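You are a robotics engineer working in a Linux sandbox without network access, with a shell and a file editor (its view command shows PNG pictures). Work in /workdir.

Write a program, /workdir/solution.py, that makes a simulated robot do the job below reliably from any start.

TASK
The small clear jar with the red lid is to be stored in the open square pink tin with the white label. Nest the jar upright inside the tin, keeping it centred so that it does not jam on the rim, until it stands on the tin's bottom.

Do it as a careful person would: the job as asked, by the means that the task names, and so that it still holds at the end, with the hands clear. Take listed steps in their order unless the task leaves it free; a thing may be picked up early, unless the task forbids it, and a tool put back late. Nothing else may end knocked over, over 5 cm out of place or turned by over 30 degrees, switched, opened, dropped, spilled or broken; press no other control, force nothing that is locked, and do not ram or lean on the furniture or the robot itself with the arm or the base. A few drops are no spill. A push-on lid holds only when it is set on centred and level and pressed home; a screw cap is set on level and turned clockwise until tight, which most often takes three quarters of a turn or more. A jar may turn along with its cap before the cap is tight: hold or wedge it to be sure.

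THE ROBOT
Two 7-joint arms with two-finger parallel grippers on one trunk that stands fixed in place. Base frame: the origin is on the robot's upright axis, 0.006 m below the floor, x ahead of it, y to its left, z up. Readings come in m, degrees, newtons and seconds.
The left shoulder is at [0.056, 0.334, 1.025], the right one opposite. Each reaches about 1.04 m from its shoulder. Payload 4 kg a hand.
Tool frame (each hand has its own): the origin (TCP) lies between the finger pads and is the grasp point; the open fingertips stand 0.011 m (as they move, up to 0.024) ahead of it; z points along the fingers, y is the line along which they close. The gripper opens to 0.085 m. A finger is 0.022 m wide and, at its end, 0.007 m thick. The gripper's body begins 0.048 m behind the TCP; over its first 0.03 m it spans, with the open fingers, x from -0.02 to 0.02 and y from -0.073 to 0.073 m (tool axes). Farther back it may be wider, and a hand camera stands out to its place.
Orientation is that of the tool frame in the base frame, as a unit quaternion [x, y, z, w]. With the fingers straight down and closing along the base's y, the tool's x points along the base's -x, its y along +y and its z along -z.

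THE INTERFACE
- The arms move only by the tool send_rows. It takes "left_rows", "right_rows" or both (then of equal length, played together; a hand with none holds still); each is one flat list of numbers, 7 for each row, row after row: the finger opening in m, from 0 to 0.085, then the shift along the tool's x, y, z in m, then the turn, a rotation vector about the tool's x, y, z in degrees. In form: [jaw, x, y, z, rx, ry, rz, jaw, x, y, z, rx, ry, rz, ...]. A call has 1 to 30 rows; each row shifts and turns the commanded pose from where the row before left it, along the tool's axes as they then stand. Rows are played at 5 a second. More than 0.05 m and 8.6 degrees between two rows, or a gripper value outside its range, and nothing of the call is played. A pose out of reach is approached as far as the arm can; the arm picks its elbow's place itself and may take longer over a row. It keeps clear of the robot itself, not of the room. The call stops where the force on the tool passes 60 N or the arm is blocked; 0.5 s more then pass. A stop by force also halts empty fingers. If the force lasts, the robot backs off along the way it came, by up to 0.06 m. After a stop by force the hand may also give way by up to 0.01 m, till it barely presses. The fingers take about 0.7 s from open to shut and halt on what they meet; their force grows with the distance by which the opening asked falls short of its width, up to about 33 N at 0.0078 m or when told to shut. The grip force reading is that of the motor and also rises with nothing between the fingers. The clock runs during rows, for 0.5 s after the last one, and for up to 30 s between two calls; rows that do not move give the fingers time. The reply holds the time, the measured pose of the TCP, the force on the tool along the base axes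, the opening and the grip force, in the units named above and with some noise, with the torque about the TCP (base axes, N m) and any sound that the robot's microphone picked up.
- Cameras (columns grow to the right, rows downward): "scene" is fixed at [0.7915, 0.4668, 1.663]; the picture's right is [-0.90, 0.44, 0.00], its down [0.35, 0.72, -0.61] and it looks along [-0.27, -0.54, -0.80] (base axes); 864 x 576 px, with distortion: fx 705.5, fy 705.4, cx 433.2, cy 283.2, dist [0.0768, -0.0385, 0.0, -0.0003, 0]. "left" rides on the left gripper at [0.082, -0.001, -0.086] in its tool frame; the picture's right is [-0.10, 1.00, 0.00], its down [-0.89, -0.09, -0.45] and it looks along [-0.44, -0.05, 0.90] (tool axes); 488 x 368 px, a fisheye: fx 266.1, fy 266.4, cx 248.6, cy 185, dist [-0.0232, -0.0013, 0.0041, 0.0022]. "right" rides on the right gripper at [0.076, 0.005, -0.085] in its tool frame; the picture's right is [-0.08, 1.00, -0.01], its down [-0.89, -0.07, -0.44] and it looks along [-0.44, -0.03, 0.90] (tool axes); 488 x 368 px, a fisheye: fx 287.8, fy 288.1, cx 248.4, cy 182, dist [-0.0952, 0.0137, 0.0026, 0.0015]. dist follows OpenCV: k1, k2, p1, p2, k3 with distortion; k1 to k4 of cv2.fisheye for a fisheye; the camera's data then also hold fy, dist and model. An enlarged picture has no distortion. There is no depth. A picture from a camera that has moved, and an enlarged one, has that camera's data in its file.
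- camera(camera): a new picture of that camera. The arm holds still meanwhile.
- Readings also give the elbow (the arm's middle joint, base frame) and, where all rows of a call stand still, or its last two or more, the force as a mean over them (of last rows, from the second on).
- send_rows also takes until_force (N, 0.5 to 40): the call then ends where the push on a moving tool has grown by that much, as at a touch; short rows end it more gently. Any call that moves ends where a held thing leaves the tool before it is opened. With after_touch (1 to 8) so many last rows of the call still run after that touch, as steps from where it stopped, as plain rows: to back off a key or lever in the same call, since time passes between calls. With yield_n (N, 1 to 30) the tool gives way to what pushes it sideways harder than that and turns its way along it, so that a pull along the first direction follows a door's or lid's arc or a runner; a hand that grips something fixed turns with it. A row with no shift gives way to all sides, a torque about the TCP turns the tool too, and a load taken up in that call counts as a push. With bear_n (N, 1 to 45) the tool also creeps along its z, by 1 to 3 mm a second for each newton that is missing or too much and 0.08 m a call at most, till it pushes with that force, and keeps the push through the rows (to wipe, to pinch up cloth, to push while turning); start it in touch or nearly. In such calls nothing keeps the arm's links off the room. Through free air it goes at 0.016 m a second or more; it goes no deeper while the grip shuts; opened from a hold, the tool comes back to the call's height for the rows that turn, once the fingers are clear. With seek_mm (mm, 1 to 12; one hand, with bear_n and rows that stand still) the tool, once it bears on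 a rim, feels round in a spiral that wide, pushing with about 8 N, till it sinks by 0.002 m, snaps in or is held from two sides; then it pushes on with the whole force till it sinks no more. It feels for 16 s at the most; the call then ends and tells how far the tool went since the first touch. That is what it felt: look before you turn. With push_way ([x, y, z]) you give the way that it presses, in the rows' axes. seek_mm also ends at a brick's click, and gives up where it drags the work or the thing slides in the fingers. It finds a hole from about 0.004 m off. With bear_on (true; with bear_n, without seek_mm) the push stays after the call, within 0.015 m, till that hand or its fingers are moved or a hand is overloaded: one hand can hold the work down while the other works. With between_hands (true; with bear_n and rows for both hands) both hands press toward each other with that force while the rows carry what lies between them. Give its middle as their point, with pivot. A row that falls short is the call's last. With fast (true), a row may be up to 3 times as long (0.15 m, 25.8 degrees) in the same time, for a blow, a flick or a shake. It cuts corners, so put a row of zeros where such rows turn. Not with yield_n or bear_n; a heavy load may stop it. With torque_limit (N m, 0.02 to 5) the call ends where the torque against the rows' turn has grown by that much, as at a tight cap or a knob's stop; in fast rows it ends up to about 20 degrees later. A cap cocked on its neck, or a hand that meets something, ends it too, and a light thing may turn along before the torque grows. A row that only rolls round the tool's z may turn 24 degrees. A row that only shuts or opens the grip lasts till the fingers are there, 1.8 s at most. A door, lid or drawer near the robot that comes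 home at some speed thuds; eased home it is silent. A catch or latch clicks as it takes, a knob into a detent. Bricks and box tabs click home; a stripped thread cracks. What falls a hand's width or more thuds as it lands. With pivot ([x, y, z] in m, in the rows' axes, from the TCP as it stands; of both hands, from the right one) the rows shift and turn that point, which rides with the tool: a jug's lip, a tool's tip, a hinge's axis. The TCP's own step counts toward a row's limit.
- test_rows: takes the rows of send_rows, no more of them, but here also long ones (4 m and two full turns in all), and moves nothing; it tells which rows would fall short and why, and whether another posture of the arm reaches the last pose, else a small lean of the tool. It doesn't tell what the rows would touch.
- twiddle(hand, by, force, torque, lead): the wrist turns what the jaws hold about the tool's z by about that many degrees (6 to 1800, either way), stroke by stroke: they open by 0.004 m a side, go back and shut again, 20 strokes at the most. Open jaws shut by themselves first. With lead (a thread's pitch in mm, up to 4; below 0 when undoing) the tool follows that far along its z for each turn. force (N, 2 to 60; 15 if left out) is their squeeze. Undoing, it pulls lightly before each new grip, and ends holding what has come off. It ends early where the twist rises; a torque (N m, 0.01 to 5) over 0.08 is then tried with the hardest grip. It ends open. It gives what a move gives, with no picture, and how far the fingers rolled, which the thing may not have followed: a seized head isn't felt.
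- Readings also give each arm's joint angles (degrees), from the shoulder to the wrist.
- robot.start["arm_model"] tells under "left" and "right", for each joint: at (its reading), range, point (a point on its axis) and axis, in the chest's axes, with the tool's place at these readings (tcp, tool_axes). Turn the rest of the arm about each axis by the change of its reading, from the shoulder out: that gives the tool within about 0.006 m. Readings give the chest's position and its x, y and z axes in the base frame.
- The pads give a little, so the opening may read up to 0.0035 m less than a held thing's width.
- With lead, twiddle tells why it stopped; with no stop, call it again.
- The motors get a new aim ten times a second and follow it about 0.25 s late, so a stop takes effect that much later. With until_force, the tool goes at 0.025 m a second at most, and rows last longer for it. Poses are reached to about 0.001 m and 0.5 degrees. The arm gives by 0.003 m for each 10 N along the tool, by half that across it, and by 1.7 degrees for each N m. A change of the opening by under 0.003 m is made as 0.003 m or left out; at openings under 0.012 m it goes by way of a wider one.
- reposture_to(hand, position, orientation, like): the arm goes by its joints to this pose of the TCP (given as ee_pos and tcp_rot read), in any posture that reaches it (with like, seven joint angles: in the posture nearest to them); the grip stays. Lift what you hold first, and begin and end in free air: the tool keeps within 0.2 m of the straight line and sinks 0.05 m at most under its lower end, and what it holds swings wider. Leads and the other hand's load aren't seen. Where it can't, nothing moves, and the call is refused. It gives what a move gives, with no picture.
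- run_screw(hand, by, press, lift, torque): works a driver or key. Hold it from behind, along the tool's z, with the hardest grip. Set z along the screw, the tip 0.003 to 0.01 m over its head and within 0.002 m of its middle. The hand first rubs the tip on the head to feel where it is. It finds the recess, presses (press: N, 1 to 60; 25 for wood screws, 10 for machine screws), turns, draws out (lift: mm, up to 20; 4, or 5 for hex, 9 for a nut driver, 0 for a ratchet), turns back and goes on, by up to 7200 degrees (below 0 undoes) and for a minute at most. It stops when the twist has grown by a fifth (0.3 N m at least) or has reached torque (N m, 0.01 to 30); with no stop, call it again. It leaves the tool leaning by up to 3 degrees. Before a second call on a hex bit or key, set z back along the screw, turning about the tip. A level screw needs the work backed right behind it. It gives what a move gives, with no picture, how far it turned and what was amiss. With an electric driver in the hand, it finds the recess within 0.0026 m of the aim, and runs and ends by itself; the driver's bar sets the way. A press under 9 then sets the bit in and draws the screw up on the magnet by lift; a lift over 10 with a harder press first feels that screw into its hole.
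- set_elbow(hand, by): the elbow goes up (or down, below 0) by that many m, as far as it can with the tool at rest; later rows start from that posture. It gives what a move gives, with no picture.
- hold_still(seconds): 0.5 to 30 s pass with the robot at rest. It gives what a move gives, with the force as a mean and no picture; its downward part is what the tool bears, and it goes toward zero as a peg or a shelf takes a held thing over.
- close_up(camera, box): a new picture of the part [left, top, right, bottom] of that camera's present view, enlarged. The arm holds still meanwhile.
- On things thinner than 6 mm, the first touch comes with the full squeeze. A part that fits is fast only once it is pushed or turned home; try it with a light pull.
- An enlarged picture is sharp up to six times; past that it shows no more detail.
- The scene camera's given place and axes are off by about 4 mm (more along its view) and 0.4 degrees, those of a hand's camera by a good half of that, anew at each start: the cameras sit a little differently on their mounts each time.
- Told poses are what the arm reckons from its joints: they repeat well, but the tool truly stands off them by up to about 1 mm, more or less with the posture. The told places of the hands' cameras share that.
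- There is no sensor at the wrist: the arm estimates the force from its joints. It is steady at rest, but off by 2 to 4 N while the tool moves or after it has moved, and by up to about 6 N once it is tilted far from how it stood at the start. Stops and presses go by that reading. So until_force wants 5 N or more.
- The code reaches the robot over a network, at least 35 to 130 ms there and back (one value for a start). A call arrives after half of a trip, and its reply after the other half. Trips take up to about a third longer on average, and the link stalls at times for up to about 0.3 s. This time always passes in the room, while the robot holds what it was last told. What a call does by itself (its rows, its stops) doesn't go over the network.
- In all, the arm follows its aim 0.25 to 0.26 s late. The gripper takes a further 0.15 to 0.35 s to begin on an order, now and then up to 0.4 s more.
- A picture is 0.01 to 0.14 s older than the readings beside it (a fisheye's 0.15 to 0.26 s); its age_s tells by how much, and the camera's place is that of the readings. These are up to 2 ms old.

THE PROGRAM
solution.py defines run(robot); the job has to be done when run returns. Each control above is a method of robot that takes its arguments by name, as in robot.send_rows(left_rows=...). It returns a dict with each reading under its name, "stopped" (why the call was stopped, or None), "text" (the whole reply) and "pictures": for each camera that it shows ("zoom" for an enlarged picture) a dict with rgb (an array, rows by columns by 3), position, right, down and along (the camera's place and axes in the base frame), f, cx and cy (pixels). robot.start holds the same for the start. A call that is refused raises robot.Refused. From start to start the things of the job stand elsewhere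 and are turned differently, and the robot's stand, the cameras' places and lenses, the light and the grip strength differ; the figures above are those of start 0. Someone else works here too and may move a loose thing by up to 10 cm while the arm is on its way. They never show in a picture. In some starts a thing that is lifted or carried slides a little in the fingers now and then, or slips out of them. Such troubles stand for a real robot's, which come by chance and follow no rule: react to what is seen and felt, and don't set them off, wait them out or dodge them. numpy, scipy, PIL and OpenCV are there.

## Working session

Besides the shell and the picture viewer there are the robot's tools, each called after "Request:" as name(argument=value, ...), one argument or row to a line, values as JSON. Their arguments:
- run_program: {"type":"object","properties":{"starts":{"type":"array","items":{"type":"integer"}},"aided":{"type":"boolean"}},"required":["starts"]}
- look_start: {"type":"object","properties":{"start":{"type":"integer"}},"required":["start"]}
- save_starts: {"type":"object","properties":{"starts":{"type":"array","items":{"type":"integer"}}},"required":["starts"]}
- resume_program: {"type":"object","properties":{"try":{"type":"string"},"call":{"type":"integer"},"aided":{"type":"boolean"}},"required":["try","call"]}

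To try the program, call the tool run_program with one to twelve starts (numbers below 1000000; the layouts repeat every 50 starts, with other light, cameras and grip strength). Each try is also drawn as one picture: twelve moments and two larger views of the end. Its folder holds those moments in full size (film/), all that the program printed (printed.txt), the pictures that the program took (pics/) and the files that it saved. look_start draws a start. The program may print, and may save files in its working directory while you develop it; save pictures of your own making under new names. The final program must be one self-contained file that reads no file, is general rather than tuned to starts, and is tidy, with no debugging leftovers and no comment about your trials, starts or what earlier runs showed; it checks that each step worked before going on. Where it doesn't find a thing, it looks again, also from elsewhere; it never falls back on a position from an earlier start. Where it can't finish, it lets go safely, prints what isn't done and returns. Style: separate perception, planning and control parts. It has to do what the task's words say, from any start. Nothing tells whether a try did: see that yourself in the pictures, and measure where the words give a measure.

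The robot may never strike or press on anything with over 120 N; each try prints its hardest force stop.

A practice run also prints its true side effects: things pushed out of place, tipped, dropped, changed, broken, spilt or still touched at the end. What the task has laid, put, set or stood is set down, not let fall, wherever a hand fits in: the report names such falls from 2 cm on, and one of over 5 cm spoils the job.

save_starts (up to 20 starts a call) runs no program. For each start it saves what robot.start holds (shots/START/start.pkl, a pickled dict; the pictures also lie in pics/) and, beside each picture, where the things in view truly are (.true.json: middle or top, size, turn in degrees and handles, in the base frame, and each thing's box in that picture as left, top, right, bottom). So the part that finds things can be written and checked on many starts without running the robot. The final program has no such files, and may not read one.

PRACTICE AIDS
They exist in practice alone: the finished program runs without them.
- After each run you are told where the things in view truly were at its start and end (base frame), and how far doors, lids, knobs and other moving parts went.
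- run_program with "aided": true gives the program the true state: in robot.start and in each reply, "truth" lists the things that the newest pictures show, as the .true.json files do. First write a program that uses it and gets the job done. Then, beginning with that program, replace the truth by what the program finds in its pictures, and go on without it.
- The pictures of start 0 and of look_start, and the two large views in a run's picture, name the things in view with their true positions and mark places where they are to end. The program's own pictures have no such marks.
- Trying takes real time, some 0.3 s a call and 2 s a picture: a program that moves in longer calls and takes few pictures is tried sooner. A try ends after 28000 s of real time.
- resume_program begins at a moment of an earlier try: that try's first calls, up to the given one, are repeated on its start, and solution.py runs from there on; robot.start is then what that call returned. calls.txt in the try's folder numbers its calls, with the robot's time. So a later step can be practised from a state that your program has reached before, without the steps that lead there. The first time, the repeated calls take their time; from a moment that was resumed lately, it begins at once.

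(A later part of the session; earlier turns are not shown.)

Request:
run_program(
  starts=[42,43,44,45,46,47,48,49,430,434,457,505],
)

```text
start 42: the program ran to its end; ended at 81 s after 60 calls; force stops 0; side effects: none; picture: runs/054_start42/film.png
truly, at the start (base frame, m): trim jar middle [0.718, 0.177, 0.843], turned 75.0 degrees; tea tin middle [0.827, -0.106, 0.852], turned -171.0 degrees
truly, at the end (base frame, m): trim jar middle [0.827, -0.106, 0.847], turned 89.0 degrees; tea tin middle [0.826, -0.106, 0.852], turned -173.0 degrees; teaspoon middle [0.85, -0.365, 0.802], turned 63.0 degrees; lid middle [0.977, -0.277, 0.804], turned -9.0 degrees; sponge middle [0.792, 0.095, 0.811]; flask cup middle [1.013, 0.109, 1.027], turned -13.0 degrees; vacuum flask middle [1.013, 0.109, 0.922], turned -13.0 degrees; enamel mug middle [1.175, -0.183, 0.835], turned 67.0 degrees
Done: the jar stands upright on the tin's bottom.

start 43: the program ran to its end; ended at 95 s after 78 calls; force stops 0; side effects: none; picture: runs/054_start43/film.png
truly, at the start (base frame, m): trim jar middle [0.46, 0.141, 0.85], turned -104.0 degrees; tea tin middle [0.605, -0.142, 0.859], turned -113.0 degrees; flask cup middle [0.53, 0.357, 1.034], turned 45.0 degrees; vacuum flask middle [0.53, 0.357, 0.929], turned 45.0 degrees; sponge middle [0.608, 0.069, 0.819]
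truly, at the end (base frame, m): trim jar middle [0.603, -0.145, 0.854], turned -141.0 degrees; tea tin middle [0.603, -0.145, 0.859], turned -115.0 degrees; sponge middle [0.608, 0.069, 0.819]; teaspoon middle [0.792, -0.113, 0.809], turned 44.0 degrees; lid middle [0.807, 0.031, 0.811], turned -2.0 degrees; flask cup middle [0.53, 0.357, 1.034], turned 45.0 degrees
truly, parts that move: kettle lid turns from 0 (shut) to 82 (open) degrees: -0 at the start, -0 to -0 on the way, -0 at the end
Done: the jar stands upright on the tin's bottom.

start 44: the program ran to its end; ended at 106 s after 90 calls; force stops 0; side effects: none; picture: runs/054_start44/film.png
truly, at the start (base frame, m): trim jar middle [0.811, 0.263, 0.854], turned 156.0 degrees; tea tin middle [0.823, -0.173, 0.863], turned 46.0 degrees
truly, at the end (base frame, m): trim jar middle [0.755, -0.219, 0.858], turned 107.0 degrees; tea tin middle [0.755, -0.219, 0.863], turned 44.0 degrees; teaspoon middle [0.818, -0.336, 0.814], turned 41.0 degrees; sponge middle [0.747, 0.0, 0.823]; lid middle [0.973, -0.189, 0.816], turned -44.0 degrees
truly, parts that move: kettle lid turns from 0 (shut) to 82 (open) degrees: -0 at the start, -0 to -0 on the way, -0 at the end; kettle switch turns from 0 (shut) to 14 (open) degrees: 0 at the start, 0 to 0 on the way, 0 at the end; lunch box lid turns from 0 (shut) to 105 (open) degrees: -0 at the start, -0 to -0 on the way, -0 at the end
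Done: the jar stands upright on the tin's bottom.

start 45: the program ran to its end; ended at 123 s after 101 calls; force stops 0; side effects: none; picture: runs/054_start45/film.png
truly, at the start (base frame, m): trim jar middle [0.837, 0.082, 0.846], turned -24.0 degrees; tea tin middle [0.751, -0.294, 0.855], turned 174.0 degrees
truly, at the end (base frame, m): trim jar middle [0.75, -0.295, 0.85], turned -13.0 degrees; tea tin middle [0.75, -0.295, 0.855], turned 176.0 degrees; teaspoon middle [0.728, -0.455, 0.806], turned -19.0 degrees; lid middle [0.928, -0.335, 0.808], turned -30.0 degrees; sponge middle [0.728, -0.045, 0.815]; lunch box lid middle [0.708, -0.729, 0.866], turned to -0.0 degrees (shut 0.0, open 105.0); kettle lid middle [1.046, -0.576, 1.013], turned to -0.0 degrees (shut 0.0, open 82.0); lunch box middle [0.711, -0.728, 0.82], turned -79.0 degrees; kettle switch middle [0.966, -0.652, 0.837], turned to 0.0 degrees (shut 0.0, open 14.0)
truly, parts that move: lunch box lid turns from 0 (shut) to 105 (open) degrees: -0 at the start, -0 to -0 on the way, -0 at the end; kettle lid turns from 0 (shut) to 82 (open) degrees: -0 at the start, -0 to -0 on the way, -0 at the end; kettle switch turns from 0 (shut) to 14 (open) degrees: 0 at the start, 0 to 0 on the way, 0 at the end
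Setback: the jar is not in the fingers.
Done: the jar stands upright on the tin's bottom.

start 46: the program ran to its end; ended at 107 s after 82 calls; force stops 0; side effects: none; picture: runs/054_start46/film.png
truly, at the start (base frame, m): trim jar middle [0.772, 0.192, 0.85], turned 155.0 degrees; tea tin middle [0.88, -0.264, 0.859], turned 91.0 degrees
truly, at the end (base frame, m): trim jar middle [0.883, -0.262, 0.854], turned 154.0 degrees; tea tin middle [0.883, -0.262, 0.859], turned 91.0 degrees; teaspoon middle [0.777, -0.383, 0.809], turned 4.0 degrees; lid middle [0.984, -0.272, 0.811], turned 6.0 degrees; sponge middle [0.773, -0.029, 0.819]; enamel mug middle [1.105, -0.155, 0.842], turned 83.0 degrees; kettle switch middle [1.042, -0.584, 0.84], turned to 0.0 degrees (shut 0.0, open 14.0); kettle middle [1.126, -0.53, 0.916], turned -71.0 degrees; lunch box lid middle [0.858, -0.681, 0.869], turned to -0.0 degrees (shut 0.0, open 105.0); kettle base middle [1.116, -0.501, 0.814], turned -71.0 degrees; enamel mug middle [1.081, -0.019, 0.842], turned 47.0 degrees; lunch box middle [0.861, -0.681, 0.824], turned -98.0 degrees
truly, parts that move: kettle lid turns from 0 (shut) to 82 (open) degrees: -0 at the start, -0 to -0 on the way, -0 at the end; lunch box lid turns from 0 (shut) to 105 (open) degrees: -0 at the start, -0 to -0 on the way, -0 at the end; kettle switch turns from 0 (shut) to 14 (open) degrees: 0 at the start, 0 to 0 on the way, 0 at the end
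Done: the jar stands upright on the tin's bottom.

start 47: the program ran to its end; ended at 136 s after 112 calls; force stops 0; side effects: none; picture: runs/054_start47/film.png
truly, at the start (base frame, m): trim jar middle [0.785, 0.202, 0.85], turned -113.0 degrees; tea tin middle [0.712, -0.14, 0.859], turned -10.0 degrees
truly, at the end (base frame, m): trim jar middle [0.711, -0.143, 0.854], turned -164.0 degrees; tea tin middle [0.711, -0.143, 0.859], turned -11.0 degrees; sponge middle [0.756, 0.069, 0.819]; teaspoon middle [0.759, -0.355, 0.81], turned -35.0 degrees; flask cup middle [0.934, 0.174, 1.034], turned 16.0 degrees; vacuum flask middle [0.934, 0.174, 0.929], turned 16.0 degrees; lid middle [0.989, -0.243, 0.811], turned 12.0 degrees
Setback: the lid is not where it belongs at the fingers.
Done: the jar stands upright on the tin's bottom.

start 48: the program ran to its end; ended at 84 s after 66 calls; force stops 0; side effects: none; picture: runs/054_start48/film.png
truly, at the start (base frame, m): trim jar middle [0.885, 0.17, 0.848], turned -68.0 degrees; tea tin middle [0.72, -0.09, 0.857], turned -163.0 degrees
truly, at the end (base frame, m): trim jar middle [0.72, -0.089, 0.852], turned -80.0 degrees; tea tin middle [0.72, -0.089, 0.857], turned -160.0 degrees; teaspoon middle [0.78, -0.219, 0.808], turned -7.0 degrees; sponge middle [0.748, 0.21, 0.817]; lid middle [0.992, -0.077, 0.81], turned -33.0 degrees
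Done: the jar stands upright on the tin's bottom.

start 49: the program ran to its end; ended at 90 s after 78 calls; force stops 0; side effects: none; picture: runs/054_start49/film.png
truly, at the start (base frame, m): trim jar middle [0.681, 0.245, 0.844], turned -93.0 degrees; tea tin middle [0.679, -0.08, 0.853], turned -29.0 degrees
truly, at the end (base frame, m): trim jar middle [0.677, -0.08, 0.848], turned -129.0 degrees; tea tin middle [0.677, -0.08, 0.853], turned -30.0 degrees; sponge middle [0.791, 0.096, 0.813]; teaspoon middle [0.744, -0.308, 0.803], turned 32.0 degrees; lid middle [0.923, -0.181, 0.805], turned 46.0 degrees; flask cup middle [0.902, 0.237, 1.028], turned -10.0 degrees; vacuum flask middle [0.902, 0.237, 0.923], turned -10.0 degrees
Done: the jar stands upright on the tin's bottom.

start 430: the program ran to its end; ended at 79 s after 60 calls; force stops 0; side effects: none; picture: runs/054_start430/film.png
truly, at the start (base frame, m): trim jar middle [0.794, 0.215, 0.843], turned -44.0 degrees; tea tin middle [0.909, -0.027, 0.852], turned -82.0 degrees
truly, at the end (base frame, m): trim jar middle [0.908, -0.027, 0.847], turned -69.0 degrees; tea tin middle [0.907, -0.027, 0.852], turned -79.0 degrees; flask cup middle [0.979, 0.099, 1.027], turned -36.0 degrees; vacuum flask middle [0.979, 0.099, 0.922], turned -36.0 degrees; sponge middle [0.737, 0.066, 0.812]; enamel mug middle [1.074, 0.016, 0.835], turned 91.0 degrees; lid middle [0.95, -0.236, 0.804], turned 12.0 degrees; enamel mug middle [1.154, 0.137, 0.835], turned -32.0 degrees; enamel mug middle [1.128, -0.196, 0.835], turned 122.0 degrees; teaspoon middle [0.783, -0.36, 0.802], turned 23.0 degrees
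Done: the jar stands upright on the tin's bottom.

start 434: the program ran to its end; ended at 96 s after 68 calls; force stops 0; side effects: none; picture: runs/054_start434/film.png
truly, at the start (base frame, m): trim jar middle [0.794, 0.238, 0.848], turned 42.0 degrees; tea tin middle [0.879, 0.079, 0.857], turned 88.0 degrees
truly, at the end (base frame, m): trim jar middle [0.881, 0.079, 0.852], turned 8.0 degrees; tea tin middle [0.881, 0.079, 0.857], turned 89.0 degrees; flask cup middle [0.956, 0.259, 1.032], turned 18.0 degrees; sponge middle [0.739, 0.156, 0.816]; vacuum flask middle [0.956, 0.259, 0.927], turned 18.0 degrees; enamel mug middle [1.07, 0.202, 0.84], turned -13.0 degrees; lid middle [0.941, -0.128, 0.809], turned 42.0 degrees; enamel mug middle [1.129, 0.095, 0.84], turned 102.0 degrees; teaspoon middle [0.75, -0.203, 0.807], turned -48.0 degrees; enamel mug middle [1.114, -0.093, 0.84], turned 111.0 degrees
Done: the jar stands upright on the tin's bottom.

start 457: the program ran to its end; ended at 99 s after 74 calls; force stops 0; side effects: none; picture: runs/054_start457/film.png
truly, at the start (base frame, m): trim jar middle [0.769, 0.286, 0.849], turned 171.0 degrees; tea tin middle [0.824, 0.062, 0.858], turned 170.0 degrees
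truly, at the end (base frame, m): trim jar middle [0.822, 0.059, 0.853], turned 125.0 degrees; tea tin middle [0.822, 0.059, 0.858], turned 170.0 degrees; flask cup middle [0.846, 0.204, 1.034], turned 2.0 degrees; vacuum flask middle [0.846, 0.204, 0.928], turned 2.0 degrees; sponge middle [0.7, 0.183, 0.818]; lid middle [0.913, -0.164, 0.811], turned -31.0 degrees; enamel mug middle [1.054, 0.011, 0.842], turned 130.0 degrees; teaspoon middle [0.821, -0.269, 0.809], turned 50.0 degrees; enamel mug middle [1.132, 0.163, 0.842], turned 80.0 degrees; enamel mug middle [1.13, 0.297, 0.842], turned 19.0 degrees
Done: the jar stands upright on the tin's bottom.

start 505: the program ran to its end; ended at 90 s after 68 calls; force stops 0; side effects: none; picture: runs/054_start505/film.png
truly, at the start (base frame, m): trim jar middle [0.4, 0.223, 0.849], turned 122.0 degrees; tea tin middle [0.438, -0.202, 0.858], turned 95.0 degrees; flask cup middle [0.506, 0.147, 1.034], turned -14.0 degrees; vacuum flask middle [0.506, 0.147, 0.928], turned -14.0 degrees; sponge middle [0.351, 0.061, 0.818]; lid middle [0.552, -0.19, 0.811], turned -55.0 degrees; teaspoon middle [0.368, -0.348, 0.809], turned -26.0 degrees
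truly, at the end (base frame, m): trim jar middle [0.438, -0.2, 0.853], turned 67.0 degrees; tea tin middle [0.438, -0.2, 0.858], turned 94.0 degrees; lid middle [0.552, -0.19, 0.811], turned -55.0 degrees; teaspoon middle [0.368, -0.348, 0.809], turned -26.0 degrees; sponge middle [0.351, 0.061, 0.818]; flask cup middle [0.506, 0.147, 1.034], turned -14.0 degrees; vacuum flask middle [0.506, 0.147, 0.928], turned -14.0 degrees; enamel mug middle [0.702, -0.196, 0.842], turned 141.0 degrees; kettle lid middle [0.679, -0.417, 1.016], turned to -0.0 degrees (shut 0.0, open 82.0); lunch box lid middle [0.447, -0.609, 0.869], turned to -0.0 degrees (shut 0.0, open 105.0); kettle middle [0.689, -0.443, 0.916], turned -69.0 degrees; kettle base middle [0.677, -0.413, 0.813], turned -69.0 degrees; kettle switch middle [0.607, -0.5, 0.84], turned to 0.0 degrees (shut 0.0, open 14.0); enamel mug middle [0.778, -0.037, 0.842], turned 8.0 degrees; lunch box middle [0.449, -0.608, 0.823], turned -56.0 degrees
truly, parts that move: lunch box lid turns from 0 (shut) to 105 (open) degrees: -0 at the start, -0 to -0 on the way, -0 at the end; kettle lid turns from 0 (shut) to 82 (open) degrees: -0 at the start, -0 to -0 on the way, -0 at the end; kettle switch turns from 0 (shut) to 14 (open) degrees: 0 at the start, 0 to 0 on the way, 0 at the end
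Done: the jar stands upright on the tin's bottom.
```

View /workdir/runs/054_start44/film.png

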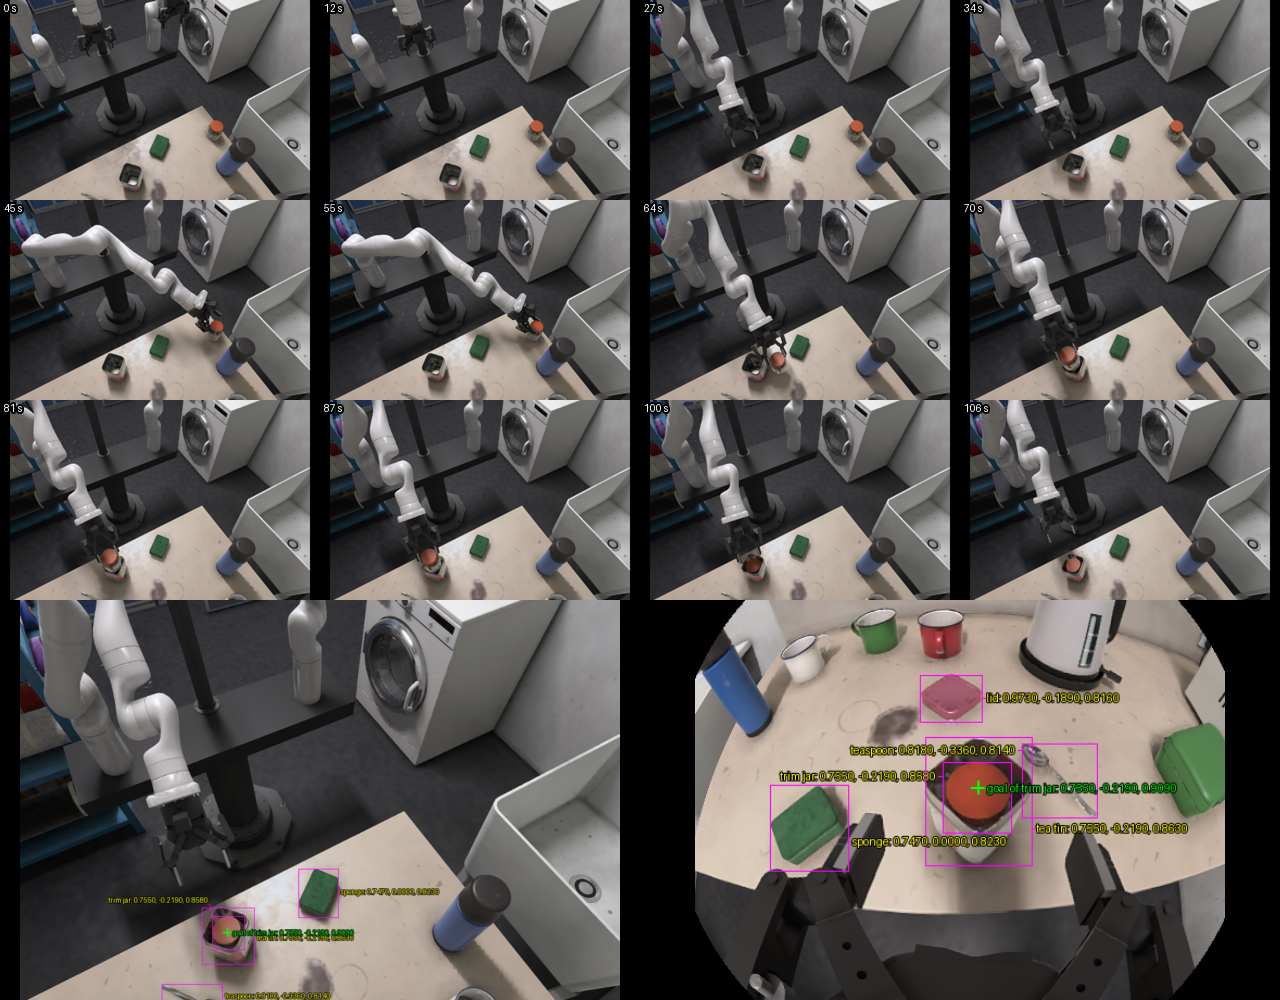

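View /workdir/runs/054_start45/film.png

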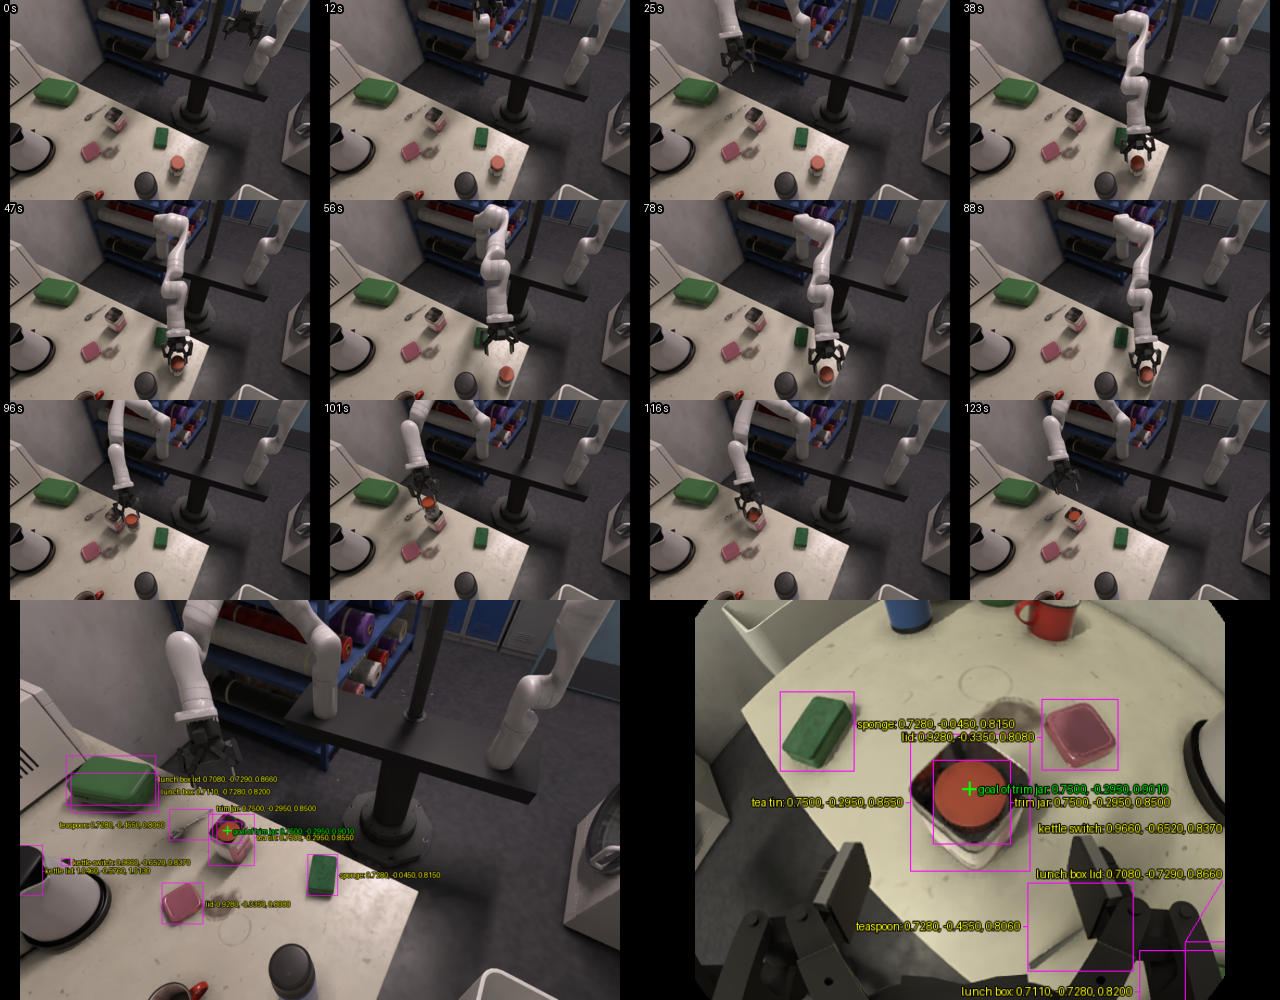

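View /workdir/runs/054_start47/film.png

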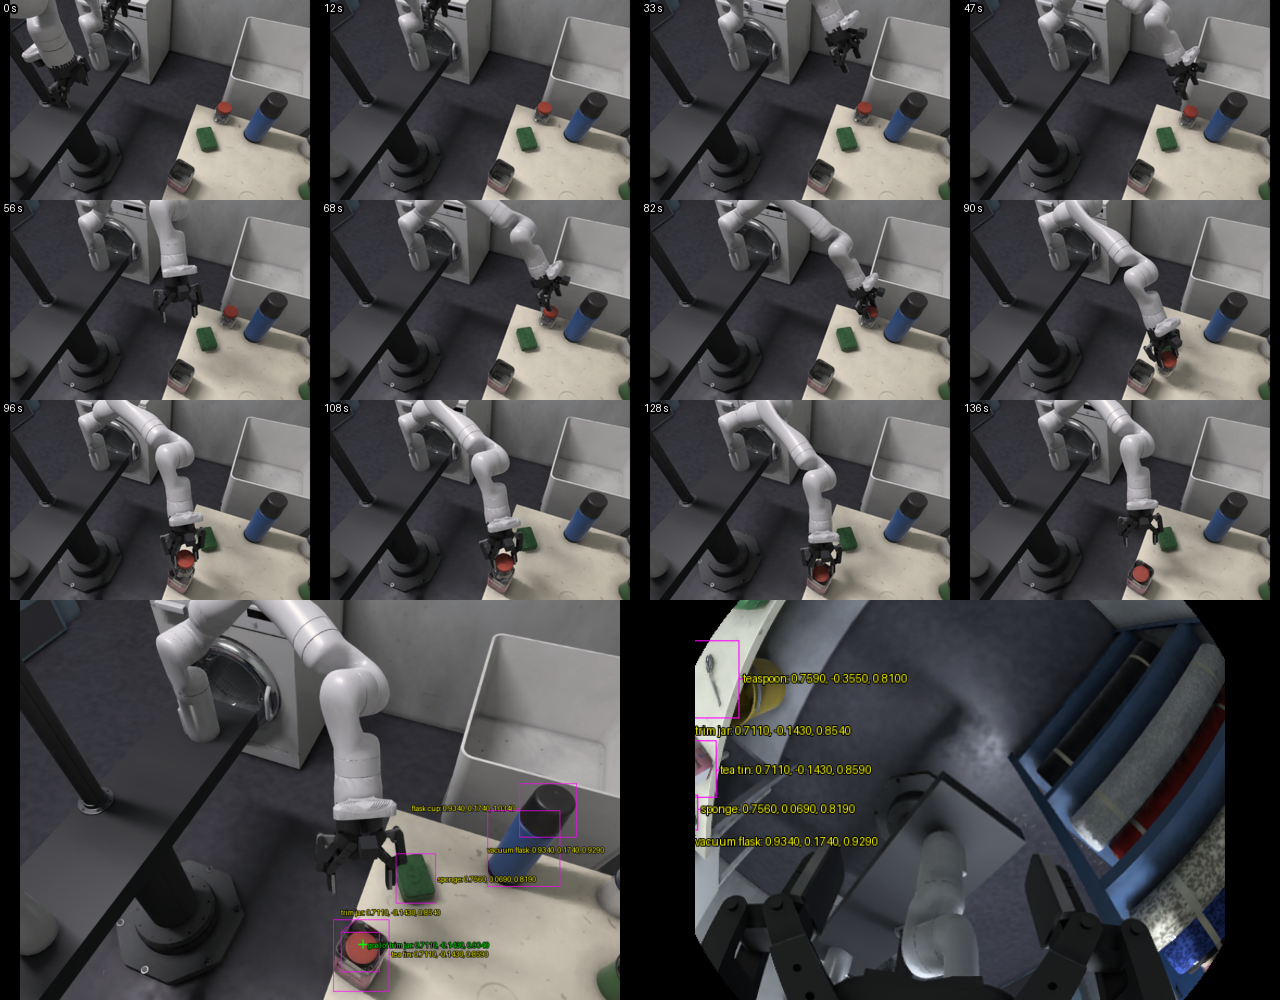

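Request:
run_program(
  starts=[1002,1108,1210,1312,1414,1519,1621,1723,1825,1927,2029,2131],
)

```text
start 1002: the program ran to its end; ended at 77 s after 60 calls; force stops 0; side effects: none; picture: runs/055_start1002/film.png
truly, at the start (base frame, m): trim jar middle [0.582, 0.175, 0.85], turned -136.0 degrees; tea tin middle [0.76, -0.158, 0.859], turned 44.0 degrees; sponge middle [0.697, -0.062, 0.819]; flask cup middle [0.738, 0.118, 1.034], turned 54.0 degrees; vacuum flask middle [0.738, 0.118, 0.929], turned 54.0 degrees
truly, at the end (base frame, m): trim jar middle [0.759, -0.158, 0.854], turned 178.0 degrees; tea tin middle [0.759, -0.158, 0.859], turned 43.0 degrees; sponge middle [0.697, -0.062, 0.819]; flask cup middle [0.738, 0.118, 1.034], turned 54.0 degrees; vacuum flask middle [0.738, 0.118, 0.929], turned 54.0 degrees; lid middle [0.945, -0.103, 0.811], turned 101.0 degrees; teaspoon middle [0.882, -0.333, 0.81], turned 6.0 degrees; tap spout middle [0.529, 0.783, 1.133], turned to 0.0 degrees (shut 0.0, open 60.0); enamel mug middle [1.013, 0.121, 0.842], turned 132.0 degrees
truly, parts that move: tap spout turns from 0 (shut) to 60 (open) degrees: 0 at the start, 0 to 0 on the way, 0 at the end
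Done: the jar stands upright on the tin's bottom.

start 1108: the program ran to its end; ended at 105 s after 90 calls; force stops 0; side effects: none; picture: runs/055_start1108/film.png
truly, at the start (base frame, m): trim jar middle [0.539, 0.108, 0.847], turned -69.0 degrees; tea tin middle [0.695, -0.112, 0.856], turned 138.0 degrees; flask cup middle [0.739, 0.064, 1.032], turned -42.0 degrees; sponge middle [0.646, -0.018, 0.816]
truly, at the end (base frame, m): trim jar middle [0.702, -0.11, 0.851], turned -103.0 degrees; tea tin middle [0.702, -0.11, 0.856], turned 140.0 degrees; flask cup middle [0.739, 0.064, 1.032], turned -42.0 degrees; sponge middle [0.646, -0.018, 0.816]; vacuum flask middle [0.739, 0.064, 0.926], turned -42.0 degrees; lid middle [0.815, -0.292, 0.809], turned 24.0 degrees; enamel mug middle [0.974, -0.026, 0.84], turned 86.0 degrees; teaspoon middle [0.65, -0.477, 0.807], turned 16.0 degrees; enamel mug middle [1.021, -0.164, 0.84], turned 174.0 degrees
Done: the jar stands upright on the tin's bottom.

start 1210: the program ran to its end; ended at 104 s after 85 calls; force stops 0; side effects: none; picture: runs/055_start1210/film.png
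truly, at the start (base frame, m): trim jar middle [0.567, 0.147, 0.838], turned -176.0 degrees; tea tin middle [0.795, -0.142, 0.847], turned 142.0 degrees; flask cup middle [0.618, 0.28, 1.023], turned 22.0 degrees; vacuum flask middle [0.618, 0.28, 0.917], turned 22.0 degrees; sponge middle [0.669, 0.034, 0.807]
truly, at the end (base frame, m): trim jar middle [0.794, -0.143, 0.842], turned 134.0 degrees; tea tin middle [0.794, -0.143, 0.847], turned 143.0 degrees; teaspoon middle [0.859, -0.278, 0.798], turned 103.0 degrees; lid middle [0.885, -0.033, 0.8], turned 9.0 degrees; sponge middle [0.669, 0.034, 0.807]; tap spout middle [0.475, 0.852, 1.121], turned to 0.0 degrees (shut 0.0, open 60.0); kettle middle [1.169, -0.15, 0.905], turned -30.0 degrees; kettle switch middle [1.142, -0.246, 0.829], turned to 0.0 degrees (shut 0.0, open 14.0); flask cup middle [0.618, 0.28, 1.023], turned 22.0 degrees; kettle base middle [1.142, -0.134, 0.802], turned -30.0 degrees
truly, parts that move: tap spout turns from 0 (shut) to 60 (open) degrees: 0 at the start, 0 to 0 on the way, 0 at the end; kettle lid turns from 0 (shut) to 82 (open) degrees: -0 at the start, -0 to -0 on the way, -0 at the end; kettle switch turns from 0 (shut) to 14 (open) degrees: 0 at the start, 0 to 0 on the way, 0 at the end; lunch box lid turns from 0 (shut) to 105 (open) degrees: -0 at the start, -0 to -0 on the way, -0 at the end
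Setback: the jar is not where it seemed to be.
Done: the jar stands upright on the tin's bottom.

start 1312: the program ran to its end; ended at 127 s after 115 calls; force stops 0; side effects: none; picture: runs/055_start1312/film.png
truly, at the start (base frame, m): trim jar middle [0.725, 0.236, 0.84], turned 69.0 degrees; tea tin middle [0.736, -0.204, 0.849], turned 99.0 degrees
truly, at the end (base frame, m): trim jar middle [0.733, -0.203, 0.844], turned 91.0 degrees; tea tin middle [0.733, -0.203, 0.849], turned 100.0 degrees; teaspoon middle [0.764, -0.365, 0.8], turned -27.0 degrees; lid middle [0.917, -0.24, 0.802], turned -16.0 degrees; sponge middle [0.789, -0.013, 0.809]; lunch box lid middle [0.81, -0.618, 0.86], turned to -0.0 degrees (shut 0.0, open 105.0); lunch box middle [0.811, -0.62, 0.814], turned -145.0 degrees; kettle switch middle [0.967, -0.551, 0.831], turned to 0.0 degrees (shut 0.0, open 14.0); enamel mug middle [1.092, -0.155, 0.833], turned 90.0 degrees; kettle middle [1.052, -0.499, 0.906], turned -73.0 degrees; kettle base middle [1.042, -0.469, 0.804], turned -73.0 degrees
truly, parts that move: lunch box lid turns from 0 (shut) to 105 (open) degrees: -0 at the start, -0 to -0 on the way, -0 at the end; kettle lid turns from 0 (shut) to 82 (open) degrees: -0 at the start, -0 to -0 on the way, -0 at the end; kettle switch turns from 0 (shut) to 14 (open) degrees: 0 at the start, 0 to 0 on the way, 0 at the end
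Setback: the lid is not where it belongs at the fingers.
Done: the jar stands upright on the tin's bottom.

start 1414: the program ran to its end; ended at 88 s after 68 calls; force stops 0; side effects: none; picture: runs/055_start1414/film.png
truly, at the start (base frame, m): trim jar middle [0.794, 0.258, 0.849], turned 81.0 degrees; tea tin middle [0.674, -0.061, 0.858], turned -98.0 degrees
truly, at the end (base frame, m): trim jar middle [0.675, -0.059, 0.853], turned 38.0 degrees; tea tin middle [0.675, -0.059, 0.858], turned -96.0 degrees; sponge middle [0.678, 0.044, 0.818]; teaspoon middle [0.724, -0.283, 0.809], turned 34.0 degrees; lid middle [0.93, -0.204, 0.811], turned 21.0 degrees; enamel mug middle [1.004, -0.006, 0.842], turned 82.0 degrees; flask cup middle [0.959, 0.228, 1.034], turned -10.0 degrees; vacuum flask middle [0.959, 0.228, 0.928], turned -10.0 degrees
Done: the jar stands upright on the tin's bottom.

start 1519: the program ran to its end; ended at 127 s after 116 calls; force stops 0; side effects: none; picture: runs/055_start1519/film.png
truly, at the start (base frame, m): trim jar middle [0.684, 0.16, 0.841], turned -85.0 degrees; tea tin middle [0.802, -0.133, 0.85], turned 145.0 degrees
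truly, at the end (base frame, m): trim jar middle [0.802, -0.133, 0.845], turned -97.0 degrees; tea tin middle [0.802, -0.133, 0.85], turned 146.0 degrees; sponge middle [0.733, 0.044, 0.81]; lid middle [0.9, -0.276, 0.803], turned -36.0 degrees; flask cup middle [0.873, 0.12, 1.026], turned -26.0 degrees; vacuum flask middle [0.873, 0.12, 0.92], turned -26.0 degrees; teaspoon middle [0.748, -0.399, 0.801], turned -31.0 degrees; enamel mug middle [1.137, -0.193, 0.834], turned 67.0 degrees; enamel mug middle [1.15, -0.062, 0.834], turned 34.0 degrees
truly, parts that move: kettle lid turns from 0 (shut) to 82 (open) degrees: -0 at the start, -0 to -0 on the way, -0 at the end
Done: the jar stands upright on the tin's bottom.

start 1621: the program ran to its end; ended at 85 s after 68 calls; force stops 0; side effects: none; picture: runs/055_start1621/film.png
truly, at the start (base frame, m): trim jar middle [0.362, 0.16, 0.854], turned -139.0 degrees; tea tin middle [0.49, -0.162, 0.863], turned 140.0 degrees; flask cup middle [0.518, 0.09, 1.038], turned -12.0 degrees; vacuum flask middle [0.518, 0.09, 0.933], turned -12.0 degrees; sponge middle [0.414, 0.025, 0.823]; teaspoon middle [0.386, -0.344, 0.814], turned -8.0 degrees; lid middle [0.57, -0.319, 0.815], turned -49.0 degrees
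truly, at the end (base frame, m): trim jar middle [0.489, -0.163, 0.858], turned 167.0 degrees; tea tin middle [0.489, -0.163, 0.863], turned 140.0 degrees; teaspoon middle [0.386, -0.344, 0.814], turned -8.0 degrees; flask cup middle [0.518, 0.09, 1.038], turned -12.0 degrees; sponge middle [0.414, 0.025, 0.823]; lid middle [0.57, -0.319, 0.815], turned -49.0 degrees; vacuum flask middle [0.518, 0.09, 0.933], turned -12.0 degrees; enamel mug middle [0.799, -0.061, 0.846], turned 24.0 degrees; enamel mug middle [0.793, -0.226, 0.846], turned 117.0 degrees
truly, parts that move: kettle lid turns from 0 (shut) to 82 (open) degrees: -0 at the start, -0 to -0 on the way, -0 at the end
Done: the jar stands upright on the tin's bottom.

start 1723: the program ran to its end; ended at 75 s after 60 calls; force stops 0; side effects: none; picture: runs/055_start1723/film.png
truly, at the start (base frame, m): trim jar middle [0.746, 0.057, 0.845], turned 59.0 degrees; tea tin middle [0.608, -0.031, 0.854], turned -76.0 degrees; sponge middle [0.631, 0.101, 0.814]
truly, at the end (base frame, m): trim jar middle [0.606, -0.03, 0.849], turned 42.0 degrees; tea tin middle [0.606, -0.03, 0.854], turned -76.0 degrees; sponge middle [0.631, 0.101, 0.814]; flask cup middle [0.837, 0.108, 1.029], turned -6.0 degrees; vacuum flask middle [0.837, 0.108, 0.924], turned -6.0 degrees; lid middle [0.813, -0.23, 0.806], turned -54.0 degrees
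Done: the jar stands upright on the tin's bottom.

start 1825: the program ran to its end; ended at 83 s after 62 calls; force stops 0; side effects: none; picture: runs/055_start1825/film.png
truly, at the start (base frame, m): trim jar middle [0.487, 0.089, 0.847], turned 130.0 degrees; tea tin middle [0.549, -0.094, 0.856], turned 123.0 degrees; flask cup middle [0.652, 0.01, 1.032], turned -23.0 degrees; sponge middle [0.433, -0.141, 0.816]; vacuum flask middle [0.652, 0.01, 0.926], turned -23.0 degrees
truly, at the end (base frame, m): trim jar middle [0.548, -0.092, 0.851], turned 150.0 degrees; tea tin middle [0.548, -0.092, 0.856], turned 123.0 degrees; flask cup middle [0.652, 0.01, 1.032], turned -23.0 degrees; vacuum flask middle [0.652, 0.01, 0.926], turned -23.0 degrees; sponge middle [0.433, -0.141, 0.816]; enamel mug middle [0.808, -0.015, 0.84], turned 3.0 degrees; lid middle [0.69, -0.351, 0.809], turned 14.0 degrees; enamel mug middle [0.831, -0.152, 0.84], turned 110.0 degrees; teaspoon middle [0.586, -0.475, 0.807], turned 26.0 degrees; enamel mug middle [0.835, -0.303, 0.84], turned 109.0 degrees
Done: the jar stands upright on the tin's bottom.

start 1927: the program ran to its end; ended at 77 s after 60 calls; force stops 0; side effects: none; picture: runs/055_start1927/film.png
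truly, at the start (base frame, m): trim jar middle [0.698, 0.197, 0.844], turned 164.0 degrees; tea tin middle [0.75, -0.027, 0.853], turned -31.0 degrees
truly, at the end (base frame, m): trim jar middle [0.75, -0.027, 0.848], turned 140.0 degrees; tea tin middle [0.75, -0.027, 0.853], turned -32.0 degrees; sponge middle [0.766, 0.12, 0.812]; flask cup middle [0.881, 0.136, 1.028], turned 23.0 degrees; vacuum flask middle [0.881, 0.136, 0.923], turned 23.0 degrees; lid middle [0.942, -0.198, 0.805], turned -48.0 degrees; teaspoon middle [0.786, -0.359, 0.803], turned -29.0 degrees
Done: the jar stands upright on the tin's bottom.

start 2029: the program ran to its end; ended at 89 s after 68 calls; force stops 0; side effects: none; picture: runs/055_start2029/film.png
truly, at the start (base frame, m): trim jar middle [0.574, 0.132, 0.849], turned 80.0 degrees; tea tin middle [0.608, -0.135, 0.858], turned 81.0 degrees; sponge middle [0.575, -0.015, 0.818]
truly, at the end (base frame, m): trim jar middle [0.609, -0.134, 0.853], turned 53.0 degrees; tea tin middle [0.609, -0.134, 0.858], turned 80.0 degrees; sponge middle [0.575, -0.015, 0.818]; flask cup middle [0.766, -0.009, 1.034], turned 52.0 degrees; vacuum flask middle [0.766, -0.009, 0.928], turned 52.0 degrees; teaspoon middle [0.567, -0.411, 0.809], turned 30.0 degrees; lid middle [0.767, -0.343, 0.811], turned 14.0 degrees; enamel mug middle [0.927, -0.253, 0.842], turned 137.0 degrees
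Done: the jar stands upright on the tin's bottom.

start 2131: the program ran to its end; ended at 84 s after 71 calls; force stops 0; side effects: none; picture: runs/055_start2131/film.png
truly, at the start (base frame, m): trim jar middle [0.771, 0.138, 0.844], turned -56.0 degrees; tea tin middle [0.835, -0.22, 0.853], turned -176.0 degrees
truly, at the end (base frame, m): trim jar middle [0.834, -0.222, 0.848], turned -41.0 degrees; tea tin middle [0.834, -0.222, 0.853], turned -176.0 degrees; teaspoon middle [0.78, -0.339, 0.803], turned 9.0 degrees; lid middle [0.941, -0.217, 0.805], turned 13.0 degrees; kettle lid middle [1.06, -0.449, 1.011], turned to -0.0 degrees (shut 0.0, open 82.0); sponge middle [0.711, 0.022, 0.813]; kettle switch middle [0.985, -0.529, 0.834], turned to 0.0 degrees (shut 0.0, open 14.0); kettle middle [1.068, -0.476, 0.91], turned -71.0 degrees; kettle base middle [1.058, -0.446, 0.808], turned -71.0 degrees; lunch box lid middle [0.728, -0.639, 0.863], turned to -0.0 degrees (shut 0.0, open 105.0); enamel mug middle [1.142, -0.153, 0.836], turned 97.0 degrees; lunch box middle [0.73, -0.64, 0.818], turned -106.0 degrees; flask cup middle [0.871, 0.15, 1.028], turned 0.0 degrees; vacuum flask middle [0.871, 0.15, 0.923], turned 0.0 degrees
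truly, parts that move: kettle lid turns from 0 (shut) to 82 (open) degrees: -0 at the start, -0 to -0 on the way, -0 at the end; lunch box lid turns from 0 (shut) to 105 (open) degrees: -0 at the start, -0 to -0 on the way, -0 at the end; kettle switch turns from 0 (shut) to 14 (open) degrees: 0 at the start, 0 to 0 on the way, 0 at the end
Done: the jar stands upright on the tin's bottom.
```

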